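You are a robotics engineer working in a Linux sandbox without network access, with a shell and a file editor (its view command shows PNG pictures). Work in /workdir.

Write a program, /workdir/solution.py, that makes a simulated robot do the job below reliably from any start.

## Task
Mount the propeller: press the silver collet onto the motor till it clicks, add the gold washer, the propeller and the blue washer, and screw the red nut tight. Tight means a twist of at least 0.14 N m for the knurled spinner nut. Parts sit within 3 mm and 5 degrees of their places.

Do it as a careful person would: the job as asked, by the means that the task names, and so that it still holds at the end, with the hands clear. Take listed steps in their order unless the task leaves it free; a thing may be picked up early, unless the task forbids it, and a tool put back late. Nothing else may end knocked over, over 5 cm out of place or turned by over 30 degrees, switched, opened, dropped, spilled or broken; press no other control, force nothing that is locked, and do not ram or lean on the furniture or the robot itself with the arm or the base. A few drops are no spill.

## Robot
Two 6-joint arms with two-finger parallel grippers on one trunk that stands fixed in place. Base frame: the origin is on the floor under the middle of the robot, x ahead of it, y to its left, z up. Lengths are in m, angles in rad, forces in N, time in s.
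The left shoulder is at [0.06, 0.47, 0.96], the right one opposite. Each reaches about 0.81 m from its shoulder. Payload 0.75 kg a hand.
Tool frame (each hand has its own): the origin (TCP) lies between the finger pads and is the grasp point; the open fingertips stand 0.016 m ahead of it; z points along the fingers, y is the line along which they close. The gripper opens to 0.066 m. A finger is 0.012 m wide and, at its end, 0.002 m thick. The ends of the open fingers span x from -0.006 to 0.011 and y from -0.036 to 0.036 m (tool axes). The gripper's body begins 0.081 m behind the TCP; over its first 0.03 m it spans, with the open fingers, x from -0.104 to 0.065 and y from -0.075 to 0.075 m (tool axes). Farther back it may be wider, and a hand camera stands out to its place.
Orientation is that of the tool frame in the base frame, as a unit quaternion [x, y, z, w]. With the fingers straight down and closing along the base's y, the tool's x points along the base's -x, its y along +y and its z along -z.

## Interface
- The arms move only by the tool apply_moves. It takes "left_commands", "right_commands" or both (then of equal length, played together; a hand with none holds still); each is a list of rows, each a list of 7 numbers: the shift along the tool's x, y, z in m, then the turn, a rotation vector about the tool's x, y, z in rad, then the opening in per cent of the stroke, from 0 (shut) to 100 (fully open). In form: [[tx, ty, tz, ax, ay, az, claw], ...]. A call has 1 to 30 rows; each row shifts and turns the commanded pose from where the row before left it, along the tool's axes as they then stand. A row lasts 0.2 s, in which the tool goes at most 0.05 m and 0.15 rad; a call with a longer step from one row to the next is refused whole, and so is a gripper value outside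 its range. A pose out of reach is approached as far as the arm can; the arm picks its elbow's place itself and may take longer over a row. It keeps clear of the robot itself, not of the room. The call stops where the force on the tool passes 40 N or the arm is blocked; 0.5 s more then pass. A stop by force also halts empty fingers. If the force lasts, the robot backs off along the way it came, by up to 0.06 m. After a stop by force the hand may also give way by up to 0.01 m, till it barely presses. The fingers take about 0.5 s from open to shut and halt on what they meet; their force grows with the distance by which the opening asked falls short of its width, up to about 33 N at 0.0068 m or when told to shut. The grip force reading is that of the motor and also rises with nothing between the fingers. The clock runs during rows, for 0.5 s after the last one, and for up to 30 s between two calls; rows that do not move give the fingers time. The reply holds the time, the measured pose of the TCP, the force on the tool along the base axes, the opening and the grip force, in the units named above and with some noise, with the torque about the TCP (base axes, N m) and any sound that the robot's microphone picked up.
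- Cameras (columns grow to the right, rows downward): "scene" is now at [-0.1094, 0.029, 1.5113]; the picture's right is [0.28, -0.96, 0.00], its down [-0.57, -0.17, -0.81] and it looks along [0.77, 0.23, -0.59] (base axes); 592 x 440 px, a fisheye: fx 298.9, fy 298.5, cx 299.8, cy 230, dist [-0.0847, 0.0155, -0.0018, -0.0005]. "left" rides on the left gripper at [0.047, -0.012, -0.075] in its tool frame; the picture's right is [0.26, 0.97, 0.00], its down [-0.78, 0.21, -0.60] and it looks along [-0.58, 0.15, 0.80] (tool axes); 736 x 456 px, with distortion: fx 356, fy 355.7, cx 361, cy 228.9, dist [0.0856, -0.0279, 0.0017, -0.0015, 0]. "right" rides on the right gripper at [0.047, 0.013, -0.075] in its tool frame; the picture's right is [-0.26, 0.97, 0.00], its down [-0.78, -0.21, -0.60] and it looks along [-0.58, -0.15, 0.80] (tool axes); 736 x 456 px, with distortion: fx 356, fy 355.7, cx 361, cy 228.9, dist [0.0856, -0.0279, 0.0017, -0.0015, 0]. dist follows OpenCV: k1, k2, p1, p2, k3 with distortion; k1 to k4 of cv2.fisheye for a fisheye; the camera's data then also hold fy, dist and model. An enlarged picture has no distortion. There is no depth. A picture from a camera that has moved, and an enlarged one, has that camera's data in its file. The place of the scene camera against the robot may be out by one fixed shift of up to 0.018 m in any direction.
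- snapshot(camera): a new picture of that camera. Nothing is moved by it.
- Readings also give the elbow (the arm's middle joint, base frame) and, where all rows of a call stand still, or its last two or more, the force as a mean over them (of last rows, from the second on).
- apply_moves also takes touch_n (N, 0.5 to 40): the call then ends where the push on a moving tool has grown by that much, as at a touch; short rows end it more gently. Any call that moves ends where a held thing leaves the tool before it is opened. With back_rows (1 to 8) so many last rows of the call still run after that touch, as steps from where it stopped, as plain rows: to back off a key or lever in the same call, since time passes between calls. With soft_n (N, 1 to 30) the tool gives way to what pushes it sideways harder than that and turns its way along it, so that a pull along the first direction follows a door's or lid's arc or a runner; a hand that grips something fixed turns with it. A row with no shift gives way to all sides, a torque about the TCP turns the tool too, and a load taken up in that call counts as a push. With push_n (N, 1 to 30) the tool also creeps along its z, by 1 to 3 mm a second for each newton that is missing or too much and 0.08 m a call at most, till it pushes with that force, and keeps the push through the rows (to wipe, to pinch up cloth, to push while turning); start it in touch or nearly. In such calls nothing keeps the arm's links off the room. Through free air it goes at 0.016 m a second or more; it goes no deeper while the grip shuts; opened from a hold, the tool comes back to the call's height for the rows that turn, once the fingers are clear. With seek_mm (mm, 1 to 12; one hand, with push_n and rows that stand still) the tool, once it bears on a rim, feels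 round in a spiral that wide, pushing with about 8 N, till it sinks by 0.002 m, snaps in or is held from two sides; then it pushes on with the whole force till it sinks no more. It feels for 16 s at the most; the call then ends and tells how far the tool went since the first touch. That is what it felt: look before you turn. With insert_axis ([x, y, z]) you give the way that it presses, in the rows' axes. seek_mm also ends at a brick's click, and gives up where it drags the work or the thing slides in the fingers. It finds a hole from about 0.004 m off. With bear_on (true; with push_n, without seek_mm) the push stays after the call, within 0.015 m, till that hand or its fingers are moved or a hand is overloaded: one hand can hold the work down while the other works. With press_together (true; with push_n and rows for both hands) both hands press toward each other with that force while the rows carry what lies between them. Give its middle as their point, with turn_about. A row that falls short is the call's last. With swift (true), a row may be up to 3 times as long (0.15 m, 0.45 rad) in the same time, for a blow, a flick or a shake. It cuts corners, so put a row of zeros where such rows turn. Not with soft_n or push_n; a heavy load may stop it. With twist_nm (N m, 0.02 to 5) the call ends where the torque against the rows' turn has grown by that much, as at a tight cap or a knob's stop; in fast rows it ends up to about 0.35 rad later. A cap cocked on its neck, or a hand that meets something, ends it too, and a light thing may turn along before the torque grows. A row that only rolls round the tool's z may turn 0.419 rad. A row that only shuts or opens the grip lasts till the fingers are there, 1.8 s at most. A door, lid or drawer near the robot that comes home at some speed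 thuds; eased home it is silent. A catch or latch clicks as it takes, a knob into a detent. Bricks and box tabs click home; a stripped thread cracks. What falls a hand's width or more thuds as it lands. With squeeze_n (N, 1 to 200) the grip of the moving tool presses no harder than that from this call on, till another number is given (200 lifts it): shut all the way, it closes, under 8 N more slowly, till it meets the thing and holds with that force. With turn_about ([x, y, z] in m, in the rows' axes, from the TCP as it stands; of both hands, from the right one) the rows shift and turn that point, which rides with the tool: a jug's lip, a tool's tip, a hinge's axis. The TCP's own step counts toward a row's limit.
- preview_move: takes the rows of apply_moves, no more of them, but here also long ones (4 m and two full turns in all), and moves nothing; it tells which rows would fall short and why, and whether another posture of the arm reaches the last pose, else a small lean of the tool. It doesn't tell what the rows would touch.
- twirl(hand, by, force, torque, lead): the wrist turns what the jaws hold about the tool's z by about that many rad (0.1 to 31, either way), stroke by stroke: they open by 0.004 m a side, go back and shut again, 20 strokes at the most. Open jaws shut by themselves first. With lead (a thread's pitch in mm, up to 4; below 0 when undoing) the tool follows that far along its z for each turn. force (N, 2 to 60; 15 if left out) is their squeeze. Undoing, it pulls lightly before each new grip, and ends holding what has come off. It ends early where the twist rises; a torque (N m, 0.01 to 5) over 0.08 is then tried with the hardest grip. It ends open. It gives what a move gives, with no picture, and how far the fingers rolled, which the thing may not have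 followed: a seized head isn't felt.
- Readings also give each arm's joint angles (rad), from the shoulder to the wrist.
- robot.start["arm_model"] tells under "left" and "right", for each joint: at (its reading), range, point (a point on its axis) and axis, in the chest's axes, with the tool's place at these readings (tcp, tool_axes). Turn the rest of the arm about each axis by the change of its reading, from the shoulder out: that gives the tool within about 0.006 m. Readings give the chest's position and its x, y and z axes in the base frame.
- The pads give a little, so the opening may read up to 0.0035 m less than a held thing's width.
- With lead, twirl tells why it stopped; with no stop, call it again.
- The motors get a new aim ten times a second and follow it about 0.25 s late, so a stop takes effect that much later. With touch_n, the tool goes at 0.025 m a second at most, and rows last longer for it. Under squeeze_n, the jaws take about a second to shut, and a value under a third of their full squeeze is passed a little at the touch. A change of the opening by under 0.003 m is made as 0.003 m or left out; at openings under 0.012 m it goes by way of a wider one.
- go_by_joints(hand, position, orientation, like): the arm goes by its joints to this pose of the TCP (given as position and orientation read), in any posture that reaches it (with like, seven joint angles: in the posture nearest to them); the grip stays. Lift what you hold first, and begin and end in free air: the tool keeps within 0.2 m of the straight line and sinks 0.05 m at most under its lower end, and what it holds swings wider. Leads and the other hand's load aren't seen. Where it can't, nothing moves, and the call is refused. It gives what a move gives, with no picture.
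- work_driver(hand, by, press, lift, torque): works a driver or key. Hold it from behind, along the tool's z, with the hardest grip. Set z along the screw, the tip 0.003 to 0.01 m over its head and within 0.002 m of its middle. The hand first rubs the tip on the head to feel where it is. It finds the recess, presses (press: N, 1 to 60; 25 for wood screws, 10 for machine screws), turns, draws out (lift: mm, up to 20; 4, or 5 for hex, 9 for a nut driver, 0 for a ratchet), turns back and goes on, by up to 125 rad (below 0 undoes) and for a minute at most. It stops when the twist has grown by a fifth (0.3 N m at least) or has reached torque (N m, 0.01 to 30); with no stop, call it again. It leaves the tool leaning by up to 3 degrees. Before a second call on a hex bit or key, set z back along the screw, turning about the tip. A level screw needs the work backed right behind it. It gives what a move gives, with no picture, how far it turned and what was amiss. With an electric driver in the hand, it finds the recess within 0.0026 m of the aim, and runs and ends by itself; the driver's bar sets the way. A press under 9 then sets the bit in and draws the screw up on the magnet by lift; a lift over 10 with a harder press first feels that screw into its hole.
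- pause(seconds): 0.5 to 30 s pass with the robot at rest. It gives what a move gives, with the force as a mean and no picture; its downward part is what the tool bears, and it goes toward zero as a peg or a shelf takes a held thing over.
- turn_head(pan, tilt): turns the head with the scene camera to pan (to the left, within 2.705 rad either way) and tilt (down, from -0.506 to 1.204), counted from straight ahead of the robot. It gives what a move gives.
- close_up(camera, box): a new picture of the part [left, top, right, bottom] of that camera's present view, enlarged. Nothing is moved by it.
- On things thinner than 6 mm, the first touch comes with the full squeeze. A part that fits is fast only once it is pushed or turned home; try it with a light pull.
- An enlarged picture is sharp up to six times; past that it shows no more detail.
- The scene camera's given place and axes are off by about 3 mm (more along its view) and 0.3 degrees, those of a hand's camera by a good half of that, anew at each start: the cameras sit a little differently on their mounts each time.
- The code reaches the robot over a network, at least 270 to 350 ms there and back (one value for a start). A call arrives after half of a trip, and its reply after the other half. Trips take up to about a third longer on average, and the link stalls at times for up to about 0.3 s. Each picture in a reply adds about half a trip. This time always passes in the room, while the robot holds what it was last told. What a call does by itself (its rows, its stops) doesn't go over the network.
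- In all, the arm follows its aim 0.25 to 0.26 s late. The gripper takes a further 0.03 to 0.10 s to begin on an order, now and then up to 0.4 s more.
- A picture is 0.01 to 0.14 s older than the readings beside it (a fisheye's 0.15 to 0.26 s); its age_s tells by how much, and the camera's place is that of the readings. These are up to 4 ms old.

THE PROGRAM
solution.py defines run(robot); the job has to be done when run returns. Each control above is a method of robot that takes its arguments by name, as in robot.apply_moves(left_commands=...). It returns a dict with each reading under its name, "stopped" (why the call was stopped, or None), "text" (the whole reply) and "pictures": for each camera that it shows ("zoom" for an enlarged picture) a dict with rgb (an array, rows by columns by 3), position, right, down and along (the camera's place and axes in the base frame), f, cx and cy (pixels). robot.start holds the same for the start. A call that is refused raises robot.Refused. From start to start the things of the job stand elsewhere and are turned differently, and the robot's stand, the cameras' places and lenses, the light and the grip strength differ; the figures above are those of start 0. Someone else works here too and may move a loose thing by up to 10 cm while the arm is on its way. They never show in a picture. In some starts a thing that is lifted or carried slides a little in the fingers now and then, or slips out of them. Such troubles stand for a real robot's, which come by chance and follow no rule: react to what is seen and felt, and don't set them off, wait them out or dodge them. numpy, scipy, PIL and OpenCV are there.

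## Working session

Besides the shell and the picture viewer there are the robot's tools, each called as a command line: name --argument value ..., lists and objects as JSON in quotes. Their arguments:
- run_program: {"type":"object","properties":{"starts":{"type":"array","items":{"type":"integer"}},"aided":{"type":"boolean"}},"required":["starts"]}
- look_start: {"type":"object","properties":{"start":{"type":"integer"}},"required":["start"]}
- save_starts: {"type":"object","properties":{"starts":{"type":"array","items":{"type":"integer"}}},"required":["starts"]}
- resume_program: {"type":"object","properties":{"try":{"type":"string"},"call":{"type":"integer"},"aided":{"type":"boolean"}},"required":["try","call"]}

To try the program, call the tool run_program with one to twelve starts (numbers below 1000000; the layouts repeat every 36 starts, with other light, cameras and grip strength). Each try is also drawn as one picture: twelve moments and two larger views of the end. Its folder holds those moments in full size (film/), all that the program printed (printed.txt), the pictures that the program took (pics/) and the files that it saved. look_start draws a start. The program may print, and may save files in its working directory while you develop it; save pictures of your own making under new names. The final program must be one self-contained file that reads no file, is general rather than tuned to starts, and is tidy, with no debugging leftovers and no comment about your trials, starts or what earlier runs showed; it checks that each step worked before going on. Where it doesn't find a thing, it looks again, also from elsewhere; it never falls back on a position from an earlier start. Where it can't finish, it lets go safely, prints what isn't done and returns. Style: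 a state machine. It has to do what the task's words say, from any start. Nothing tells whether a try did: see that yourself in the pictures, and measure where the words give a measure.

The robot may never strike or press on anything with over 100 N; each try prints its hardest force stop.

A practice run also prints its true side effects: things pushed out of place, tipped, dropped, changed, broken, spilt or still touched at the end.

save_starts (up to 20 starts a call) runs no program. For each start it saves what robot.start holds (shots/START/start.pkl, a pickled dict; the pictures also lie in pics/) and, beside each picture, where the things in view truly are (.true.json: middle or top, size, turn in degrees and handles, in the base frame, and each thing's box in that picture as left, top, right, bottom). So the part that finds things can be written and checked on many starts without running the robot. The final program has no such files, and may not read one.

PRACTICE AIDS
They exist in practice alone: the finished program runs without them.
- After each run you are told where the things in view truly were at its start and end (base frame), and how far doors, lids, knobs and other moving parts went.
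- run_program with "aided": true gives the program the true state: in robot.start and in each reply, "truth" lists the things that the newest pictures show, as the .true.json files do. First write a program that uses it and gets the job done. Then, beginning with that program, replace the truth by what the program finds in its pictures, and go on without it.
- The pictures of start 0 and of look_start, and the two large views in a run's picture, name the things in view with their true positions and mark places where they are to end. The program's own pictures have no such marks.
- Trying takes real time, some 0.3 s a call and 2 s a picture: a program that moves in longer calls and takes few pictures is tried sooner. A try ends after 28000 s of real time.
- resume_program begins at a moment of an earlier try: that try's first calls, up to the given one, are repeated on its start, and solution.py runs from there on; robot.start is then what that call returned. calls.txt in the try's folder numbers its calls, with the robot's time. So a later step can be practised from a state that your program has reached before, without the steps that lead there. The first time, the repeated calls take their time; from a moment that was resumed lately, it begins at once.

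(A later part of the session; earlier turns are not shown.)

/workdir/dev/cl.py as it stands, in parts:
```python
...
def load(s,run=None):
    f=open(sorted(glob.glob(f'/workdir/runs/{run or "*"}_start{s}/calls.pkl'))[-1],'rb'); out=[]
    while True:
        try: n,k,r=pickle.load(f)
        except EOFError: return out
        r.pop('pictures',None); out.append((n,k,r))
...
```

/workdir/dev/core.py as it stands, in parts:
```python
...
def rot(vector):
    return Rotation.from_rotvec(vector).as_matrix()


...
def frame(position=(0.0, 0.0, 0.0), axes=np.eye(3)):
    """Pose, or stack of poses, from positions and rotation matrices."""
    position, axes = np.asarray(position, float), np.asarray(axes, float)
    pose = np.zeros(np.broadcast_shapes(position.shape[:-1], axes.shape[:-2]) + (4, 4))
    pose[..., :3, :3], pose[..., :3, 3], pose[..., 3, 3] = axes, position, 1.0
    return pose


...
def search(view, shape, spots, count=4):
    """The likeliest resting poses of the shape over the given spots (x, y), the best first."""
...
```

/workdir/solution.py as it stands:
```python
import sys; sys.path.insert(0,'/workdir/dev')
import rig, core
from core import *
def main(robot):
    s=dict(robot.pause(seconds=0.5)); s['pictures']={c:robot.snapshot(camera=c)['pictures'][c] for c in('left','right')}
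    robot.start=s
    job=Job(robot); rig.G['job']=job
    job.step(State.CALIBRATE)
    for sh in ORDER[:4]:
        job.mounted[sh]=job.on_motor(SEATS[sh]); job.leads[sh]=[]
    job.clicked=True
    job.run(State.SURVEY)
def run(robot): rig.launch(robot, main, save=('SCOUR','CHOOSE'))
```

```bash
cd /workdir && cat > dev/t61.py <<'EOF'
import sys,glob,re,pickle; sys.path.insert(0,'/workdir/dev')
from core import *
def calls(path):
    f=open(path,'rb')
    while True:
        try: yield pickle.load(f)
        except EOFError: return
for d in sorted(glob.glob('runs/02[24]_start*')):
    txt=open(d+'/out.txt').read()
    mx=float(re.search(r'motor \[\s*([\d.]+)',txt).group(1))/1e3
    st=[(int(m.group(3)),m.group(1),m.group(2)) for m in re.finditer(r'== (\w+) (.*) call (\d+)',txt)]
    last=None; out={}
    for i,(n,kw,r) in enumerate(calls(d+'/calls.pkl')):
        s=[x for x in st if x[0]<i]
        if n=='apply_moves' and s and s[-1][1] in('ALIGN','SET_DOWN'):
            side='left' if 'left_commands' in kw else 'right'
            P=frame(last[side+'_position'],Rotation.from_quat(last[side+'_orientation']).as_matrix()); path=[P[:3,3]]
            for row in kw[side+'_commands']:
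                P=P@frame(row[:3],rot(row[3:6])); path.append(P[:3,3])
            out.setdefault(s[-1],[]).extend(path)
        if 'left_position' in r: last=r
    print(d[-3:],*[f"{k[1][0]}:{k[2].split()[-1][:4]} z{(np.array(p)[:,2].max()-.86)*100:.0f} e{(np.array(p)[0,0]-mx+.17)*100:.0f}>{(np.array(p)[:,0].min()-mx+.17)*100:.0f} n{len(p)}" for k,p in out.items()],sep=' | ')
EOF
python3 dev/t61.py
```

```text
192 | A:coll z19 e1>1 n58 | A:wash z23 e4>3 n25 | A:prop z19 e17>16 n26 | A:wash z30 e17>15 n93 | A:wash z23 e17>16 n16 | S:nut z10 e14>7 n95 | A:nut z22 e7>6 n57
193 | A:coll z21 e7>6 n64 | A:wash z20 e22>17 n19 | S:nut z14 e20>14 n56 | A:prop z19 e6>6 n27 | A:wash z23 e13>12 n86 | A:nut z21 e14>14 n64
194 | S:coll z9 e5>5 n92 | A:coll z20 e12>12 n46 | A:wash z20 e6>6 n19 | A:prop z21 e19>18 n21 | A:wash z22 e17>16 n24 | A:wash z23 e17>16 n14 | A:wash z23 e18>17 n12 | A:wash z25 e17>16 n26 | S:nut z25 e30>6 n82 | S:nut z9 e7>7 n51 | A:nut z28 e9>8 n50
195 | A:coll z19 e3>2 n38 | A:wash z22 e9>8 n27 | S:nut z14 e24>12 n68 | A:prop z26 e12>11 n31 | A:wash z25 e14>13 n89 | A:nut z22 e12>12 n51
196 | A:coll z18 e4>4 n55 | A:wash z26 e14>13 n79 | A:prop z21 e15>14 n93 | A:wash z22 e9>8 n54 | S:nut z24 e21>14 n69 | A:nut z26 e16>14 n50
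197 | A:coll z18 e9>9 n44 | A:wash z22 e17>16 n86 | S:nut z13 e9>5 n97 | A:prop z21 e15>15 n68 | A:wash z21 e19>16 n24 | A:nut z26 e6>6 n55
198 | A:coll z18 e19>17 n69 | A:wash z22 e6>6 n80 | A:prop z20 e19>16 n95 | A:wash z21 e21>16 n22 | A:nut z25 e3>2 n53
199 | A:coll z21 e7>6 n57 | A:wash z20 e24>17 n21 | A:prop z19 e5>5 n30 | A:wash z25 e9>9 n90 | A:nut z26 e16>14 n69 | A:nut z20 e18>17 n10 | A:nut z20 e18>17 n10
200 | A:coll z18 e6>6 n75 | A:wash z23 e5>5 n88 | A:prop z21 e15>15 n41 | A:wash z25 e6>6 n74 | A:nut z24 e24>17 n46
201 | A:coll z18 e10>10 n49 | A:wash z20 e14>13 n19 | A:wash z22 e17>16 n13 | A:prop z28 e8>7 n101 | A:wash z23 e18>16 n81 | A:nut z22 e14>13 n67
202 | S:coll z13 e22>6 n75 | A:coll z24 e6>6 n51 | A:coll z21 e16>15 n19 | A:wash z20 e22>17 n18 | A:prop z23 e12>11 n83 | A:wash z26 e7>6 n91 | A:nut z21 e3>3 n62
203 | A:coll z20 e11>11 n50 | A:wash z19 e22>17 n21 | A:prop z20 e7>7 n21 | A:wash z22 e7>7 n89
204 | A:coll z19 e6>6 n58 | A:wash z26 e5>5 n25 | A:prop z21 e9>9 n82 | A:wash z22 e14>13 n80 | A:nut z25 e14>13 n39
205 | S:coll z9 e23>20 n69 | A:coll z20 e20>17 n54 | A:wash z20 e13>13 n23 | S:nut z16 e15>7 n79 | A:prop z23 e12>12 n69 | A:wash z23 e10>10 n85 | A:wash z30 e17>15 n88 | A:nut z27 e6>5 n58
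206 | S:coll z9 e22>22 n88 | A:coll z18 e21>16 n64 | A:wash z20 e9>8 n20 | S:nut z12 e16>12 n68 | A:prop z21 e15>15 n48 | A:wash z22 e11>10 n81 | A:nut z32 e13>12 n57
207 | S:coll z12 e11>5 n70 | A:coll z18 e6>6 n62 | A:wash z23 e11>11 n90 | A:prop z21 e15>14 n93 | A:wash z22 e16>15 n20 | A:wash z20 e17>17 n11 | A:nut z25 e3>2 n42
208 | A:coll z21 e5>5 n52 | A:wash z23 e9>9 n79 | S:nut z14 e13>5 n62 | A:prop z24 e15>14 n81 | A:wash z22 e16>15 n83 | A:nut z23 e7>6 n60
209 | S:coll z12 e16>14 n56 | A:coll z18 e14>14 n61 | A:wash z20 e13>13 n26 | A:prop z20 e16>15 n24 | A:wash z25 e7>6 n85 | S:nut z10 e26>22 n77 | A:nut z22 e22>17 n56
210 | S:coll z10 e19>5 n57 | A:coll z20 e6>6 n43 | A:coll z19 e17>16 n13 | A:wash z19 e20>17 n17 | A:prop z20 e16>16 n22 | A:wash z23 e8>7 n87 | A:nut z24 e23>16 n70
211 | A:coll z18 e25>16 n47 | A:wash z22 e4>4 n90 | A:prop z19 e10>9 n18 | A:wash z25 e10>10 n90 | A:nut z23 e4>3 n60
212 | S:coll z9 e17>12 n87 | A:coll z18 e12>11 n58 | A:wash z21 e15>14 n20 | A:prop z24 e15>14 n88 | A:wash z23 e7>6 n79 | A:nut z25 e4>3 n60
213 | S:coll z9 e5>5 n71 | A:coll z19 e15>13 n41 | A:wash z25 e13>12 n93 | A:prop z21 e13>13 n23 | A:wash z22 e14>14 n76 | A:nut z20 e9>8 n34
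214 | S:coll z11 e10>8 n67 | A:coll z21 e5>5 n49 | A:wash z20 e5>5 n85 | A:prop z23 e16>15 n72 | A:wash z21 e7>7 n23 | A:nut z21 e23>17 n53
215 | A:coll z20 e7>7 n46 | A:wash z23 e6>6 n53 | S:nut z15 e9>8 n80 | A:prop z23 e15>14 n54 | A:prop z20 e17>16 n10 | A:wash z27 e20>16 n87 | A:nut z22 e7>6 n49
```

```bash
cd /workdir && cat src/75_wrench.py; awk 'length>100{print FILENAME":"FNR": "$0}' src/*.py | sed 's#src/##'; python3 -m pyflakes dev/core.py 2>&1 | head; cat build.py
```

```text
# ---------------------------------------------------------------- turning the nut

PITCH = 1.25 * MM
# The nut has to take 0.14 N m.  The twist is reckoned from the motors, hence the margins: the
# first is aimed at, and the second will do where the fingers keep slipping below that.
FULL_TWIST, FAIR_TWIST = 0.25, 0.2
FINE_STEPS = np.arange(1, 7) * 6 * DEG


class Wrench:
    """An arm that turns the nut by strokes: clockwise with shut fingers, and back with open ones.

    The hand goes round the nut at a lean, as it seldom reaches straight above it.  The fingers
    pinch at `grasp` (the tool's pose in the frame of the nut) when a stroke begins.
    """

    OPENING = 41 * MM

    def __init__(self, arm, grasp, sweep):
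        self.arm, self.grasp, self.sweep = arm, grasp, sweep
        self.done, self.droop, self.friction = 0.0, np.zeros(3), 0.0

    @classmethod
    def best(cls, arms, room, nut):
        """The wrench with the longest easy stroke and the most upright hand; or None."""
        step, best, most = 5 * DEG, None, 0.0
        turns = spin(2, np.arange(72) * step)
        for arm, grip in itertools.product(arms, grips(range(-50, 51, 10), (10, 30, 0))):
            tools = nut @ turns @ grip.pose
            angles, higher = arm.model.angles(tools), arm.model.angles(shifted(tools, 15 * MM * UP))
            easy = np.minimum(arm.model.room(angles), arm.model.room(higher)) > 0.12
            easy &= np.abs(np.roll(angles, 1, 0) - angles).max(1) < 3 * step
            if easy.sum() * step <= most:
                continue
            easy[easy] = room.clearance(arm, angles[easy], grip.width, grip.opening) > 5 * MM
            runs = np.cumprod([np.roll(easy, k) for k in range(72)], 0).sum(0)
            sweep = (runs.max() - 1) * step
            if sweep * np.cos(grip.lean) > most:
                most = sweep * np.cos(grip.lean)
                best = cls(arm, turns[runs.argmax()] @ grip.pose, sweep)
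        return best

    def angles(self, nut, turn):
        """The joint angles at so far into the stroke."""
        return self.arm.model.angles(shifted(nut @ spin(2, -turn) @ self.grasp, self.droop))

    def move(self, nut, end):
        """Go round the nut to so far into the stroke."""
        count = max(int(np.ceil(abs(end - self.done) / 0.125)), 2)
        self.arm.follow(self.angles(nut, np.linspace(self.done, end, count + 1)[1:]), afresh=True)
        self.done = end

    def take(self, squeeze):
        self.arm.grip(0, squeeze)
        if abs(self.arm.width - 2 * NUT.radius) > 6 * MM:
            raise Interrupted("the fingers missed the nut")

    def back(self, nut):
        """Open and go back to where a stroke begins, learning how far the hand droops there."""
        self.arm.grip(self.OPENING)
        self.move(nut, 0.0)
        error = (nut @ self.grasp - self.arm.pose)[:3, 3]
        self.droop = np.clip(self.droop + (0.3, 0.3, 0.5) * error, -8 * MM, 8 * MM)

    def torque(self):
        """The torque about the nut's axis that holds the hand back, with the joints' friction."""
        reply, side = self.arm.reply, self.arm.side
        lever = -self.arm.pose[:3, :3] @ PINCH
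        return reply[side + "_wrist_torque"][2] + np.cross(lever, reply[side + "_ft_force"])[2]

    def tare(self, nut):
        """Measure the joints' friction in a short stroke with open fingers."""
        torques = []
        for end in FINE_STEPS[1:5]:
            self.move(nut, end)
            torques.append(self.torque())
        self.friction = np.median(torques)
        self.back(nut)

    def wring(self, nut, ends, wanted):
        """Turn with the full grip, piece by piece, until the nut takes the wanted twist or the
        fingers begin to roll off it.  Gives the last twist, and whether the nut held back."""
        self.take(200)
        centre = apply(self.arm.pose, PINCH)
        for end in ends:
            self.move(nut, end)
            twist = self.torque() - self.friction
            if twist > wanted or norm((apply(self.arm.pose, PINCH) - centre)[:2]) > 5 * MM:
                return twist, True
        return twist, False
20_view.py:116:             across, down = (contrast(cv2.Sobel(image, -1, *d) / 8 / level) for d in ((1, 0), (0, 1)))
20_view.py:117:             xx, yy, xy = ((a * b).sum(2) for a, b in ((across, across), (down, down), (across, down)))
30_shapes.py:59:             normals.append(unit(rim * (1, 1, 0) * (height - eye[2]) - np.outer((rim - eye)[:, :2] * rim[:, :2] @ (1, 1), UP)))
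30_shapes.py:123:     return middle + np.vstack([hull, *(hull + t * (np.roll(hull, 1, 0) - hull) for t in (0.33, 0.67))]) @ plane
38_search.py:7:     return list(frame(height * UP) @ spin(2, np.array(turns) * DEG) @ spin(1, tilt * DEG) @ frame(-shape.middle))
38_search.py:21:     COLLET: [*lying(COLLET, 84, 9 * MM, range(0, 360, 12)), *lying(COLLET, 109, 10 * MM, range(0, 360, 12))],
38_search.py:24:     NUT: [*lying(NUT, 104, 15 * MM, range(0, 360, 12)), *lying(NUT, 20, 23 * MM, range(0, 360, 45))],
38_search.py:52:         scores = np.array([scan(view, shape, shifted(pose, centre), group - centre) for pose in resting])
38_search.py:59:         if score > 0 and all(norm(apply(pose, shape.middle) - apply(p, shape.middle)) > 8 * MM for p in best):
38_search.py:123:     flat = fit(views, shape, laid_down(shape, best.pose), leeway((1.5, 1.5, 0.3), (0.5, 0.5, 4)), others)
38_search.py:144:     slid = max((fit(views, shape, start, spread, others) for _, start in starts[:2]), key=lambda f: f.score)
40_bench.py:98:             step = least_squares(misfit, np.zeros(6), loss="cauchy", x_scale=[MM] * 3 + [0.005] * 3).x
50_kinematics.py:75:         return np.minimum(slack(angles), (angles + self.errors[:6] - JOINT_LOW)[..., [2, 4]].min(-1))
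50_kinematics.py:104:     shots = [(m, q, pose, a[::len(a) // 60 + 1], b[::len(a) // 60 + 1]) for m, q, pose, a, b in shots]
50_kinematics.py:109:         poses = [nudged(shot[2], step * ArmModel.NOISE) for shot, step in zip(shots, x[first:].reshape(-1, 6))]
55_arm.py:12:     load = 0.72 * np.sin(angles[..., 1:2]) + 0.44 * np.sin(angles[..., 1:2] + angles[..., 2:3]) + 0.03
55_arm.py:14:     play = np.array([0.12, 0.15, 0.35, 0.1, 0.2, 0.08]) + np.abs(load) * np.array([0, 0.6, 0, 0, 0, 0])
60_eyes.py:69:         """A picture of the hand camera.  If it shows enough bench, the arm's model learns from it."""
65_room.py:20:                    for x, half, rise in zip(range(16, 128, 5), np.interp(range(16, 128, 5), (16, 60, 126), (5, 12, 4)),
65_room.py:81:                 gaps[k] = min(gaps[k], cdist(local[::2], load).min(), altitude(apply(tool, load)).min())
65_room.py:96:             needed = np.minimum(30 * MM, np.minimum(wanted[0] + 0.1 * np.linspace(0, 1, count) + rises[0],
65_room.py:97:                                                     wanted[1] + 0.1 * np.linspace(1, 0, count) + rises[1]))
70_plan.py:36:         return frame(self.height * UP) @ spin(1, np.pi - self.lean) @ frame(-PINCH - self.shallow * UP)
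70_plan.py:44:     """Grips at each of the leans (degrees), for stations of height, width (mm), cost and shallow."""
70_plan.py:53:         SIDELONG, (16, 12, 0), (16, 12, 1.5, 2), (2.5, 17, 1.5), (26, 7.7, 1, 1.5), (37, 7.7, 2, 2.2)),
70_plan.py:77:     return np.where(room > -0.05, 1.5 * np.maximum(1 - room / 0.3, 0) ** 2 + 12 * (room < 0), np.inf)
70_plan.py:82:     return np.where(gap > -3 * MM, np.maximum(2 - gap / (3 * MM), 0) ** 2 + 10 * (gap < 0.5 * MM), np.inf)
70_plan.py:153:         low = np.array([self.room.above_bench(t, opening) for t, opening in zip(tools, self.openings)])
70_plan.py:159:         return np.array([costs + (strain(arm, tools) + strain(arm, lifted)) / 2 for arm in self.arms])
70_plan.py:171:         cost, index = cheapest(self.holding(pose) + onward[..., None], lambda a, g, t: self.crowding(
70_plan.py:186:         passing = norm(way - self.room.motor[:2]).min() < min(0.1, norm(way[0] - self.room.motor[:2]) - 5 * MM)
70_plan.py:203:                                + self.direct(rests[r]).cost + self.haul(pose, rests[r]) - onward[r, a, g], 40)
70_plan.py:217:         costs = tightness(low) + strain(plan.arm, tools) + strain(plan.arm, shifted(tools, LIFT * UP))
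70_plan.py:220:             plan.arm, plan.arm.model.angles(tools[r, t][None]), plan.grip.width, plan.grip.opening)[0]))
70_plan.py:230:     gaps = np.minimum(look_up(top, space, spots)[0], cdist(spots[:, :2], room.points[::3, :2]).min(1))
70_plan.py:246:     arcs = np.linspace(-0.55 * np.sign(turn), turn - 0.2 * np.sign(turn), 12) + np.array([[0], [np.pi]])
70_plan.py:268:                      + np.maximum(2.5 - angle_between(towards, seen_from - point) / (20 * DEG), 0) ** 2
70_plan.py:269:                      + 0.1 * np.abs(arm.model.angles(tools[-1]) - arm.angles).sum(-1) + 0.5 * arm.parked)
70_plan.py:275:         return tightness(gap - 18 * MM) + max(3 - cdist(sight, room.points).min() / (7 * MM), 0) ** 2
80_job.py:127:                     shots.append((arm.model, angles, view.pose, matches[0], rays_to(bench.camera, matches[1])))
80_job.py:156:         spots = self.motor[:2, 3] + grid(np.arange(-0.2, 0.15, 2 * MM), np.arange(-0.42, 0.42, 2 * MM))
80_job.py:159:             if pose is not None and fit(bench.tiles, shape, pose, leeway(0.7, 1.5), self.stack).convincing:
80_job.py:244:         self.planner = Planner(self.arms, shape, self.on_motor(SEATS[shape]), TIPS[shape] + HOVER - SEATS[shape],
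80_job.py:248:             relayed = self.planner.by_relay(pose, free_rests(self.eyes.map.top, self.planner.room, shape))
80_job.py:257:         if self.plan.cost > SWING_COST and PROPELLER in self.mounted and self.tries(State.SWING) < 3:
80_job.py:371:                 gaps = [norm((apply(self.motor @ turn, BLADES) - pose[:3, 3])[:, :2]).min() for turn in AROUND]
80_job.py:387:         return (self.height() < TIPS[self.part] - 2 * MM and norm((pose - self.motor)[:2, 3]) < 4.5 * MM
80_job.py:402:         if shape is not COLLET and not ((self.measure_grasp() or self.tries(State.SEAT) > 2) and self.is_on()):
80_job.py:413:         arm.glide(shifted(arm.pose, (TIPS[self.part] + 12 * MM - self.height()) * UP), 4 * MM, afresh=True)
80_job.py:436:         """Turn the nut, lightly pressed on, as far as this grasp allows, so that its thread takes."""
80_job.py:440:         upright = shifted(self.tool_for(self.height() - 3 * MM), (axis - self.motor)[:3, 3] * (1, 1, 0))
80_job.py:542:             wanted = FULL_TWIST if proving and proofs < 3 and self.tries(State.TIGHTEN) == 1 else FAIR_TWIST
80_job.py:543:             twist, held_back = wrench.wring(self.nut, FINE_STEPS if proving else coarse_steps, wanted)
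80_job.py:561:             on_shaft = norm((self.held_pose() - self.motor)[:2, 3]) < 3 * MM and self.height() < TIPS[self.part]
python3.13: No module named pyflakes
import glob,sys
src=''.join(open(f).read() for f in sorted(glob.glob('/workdir/src/*.py')))
open('/workdir/dev/core.py','w').write(src)
if len(sys.argv)>1: open('/workdir/solution.py','w').write(src)
```

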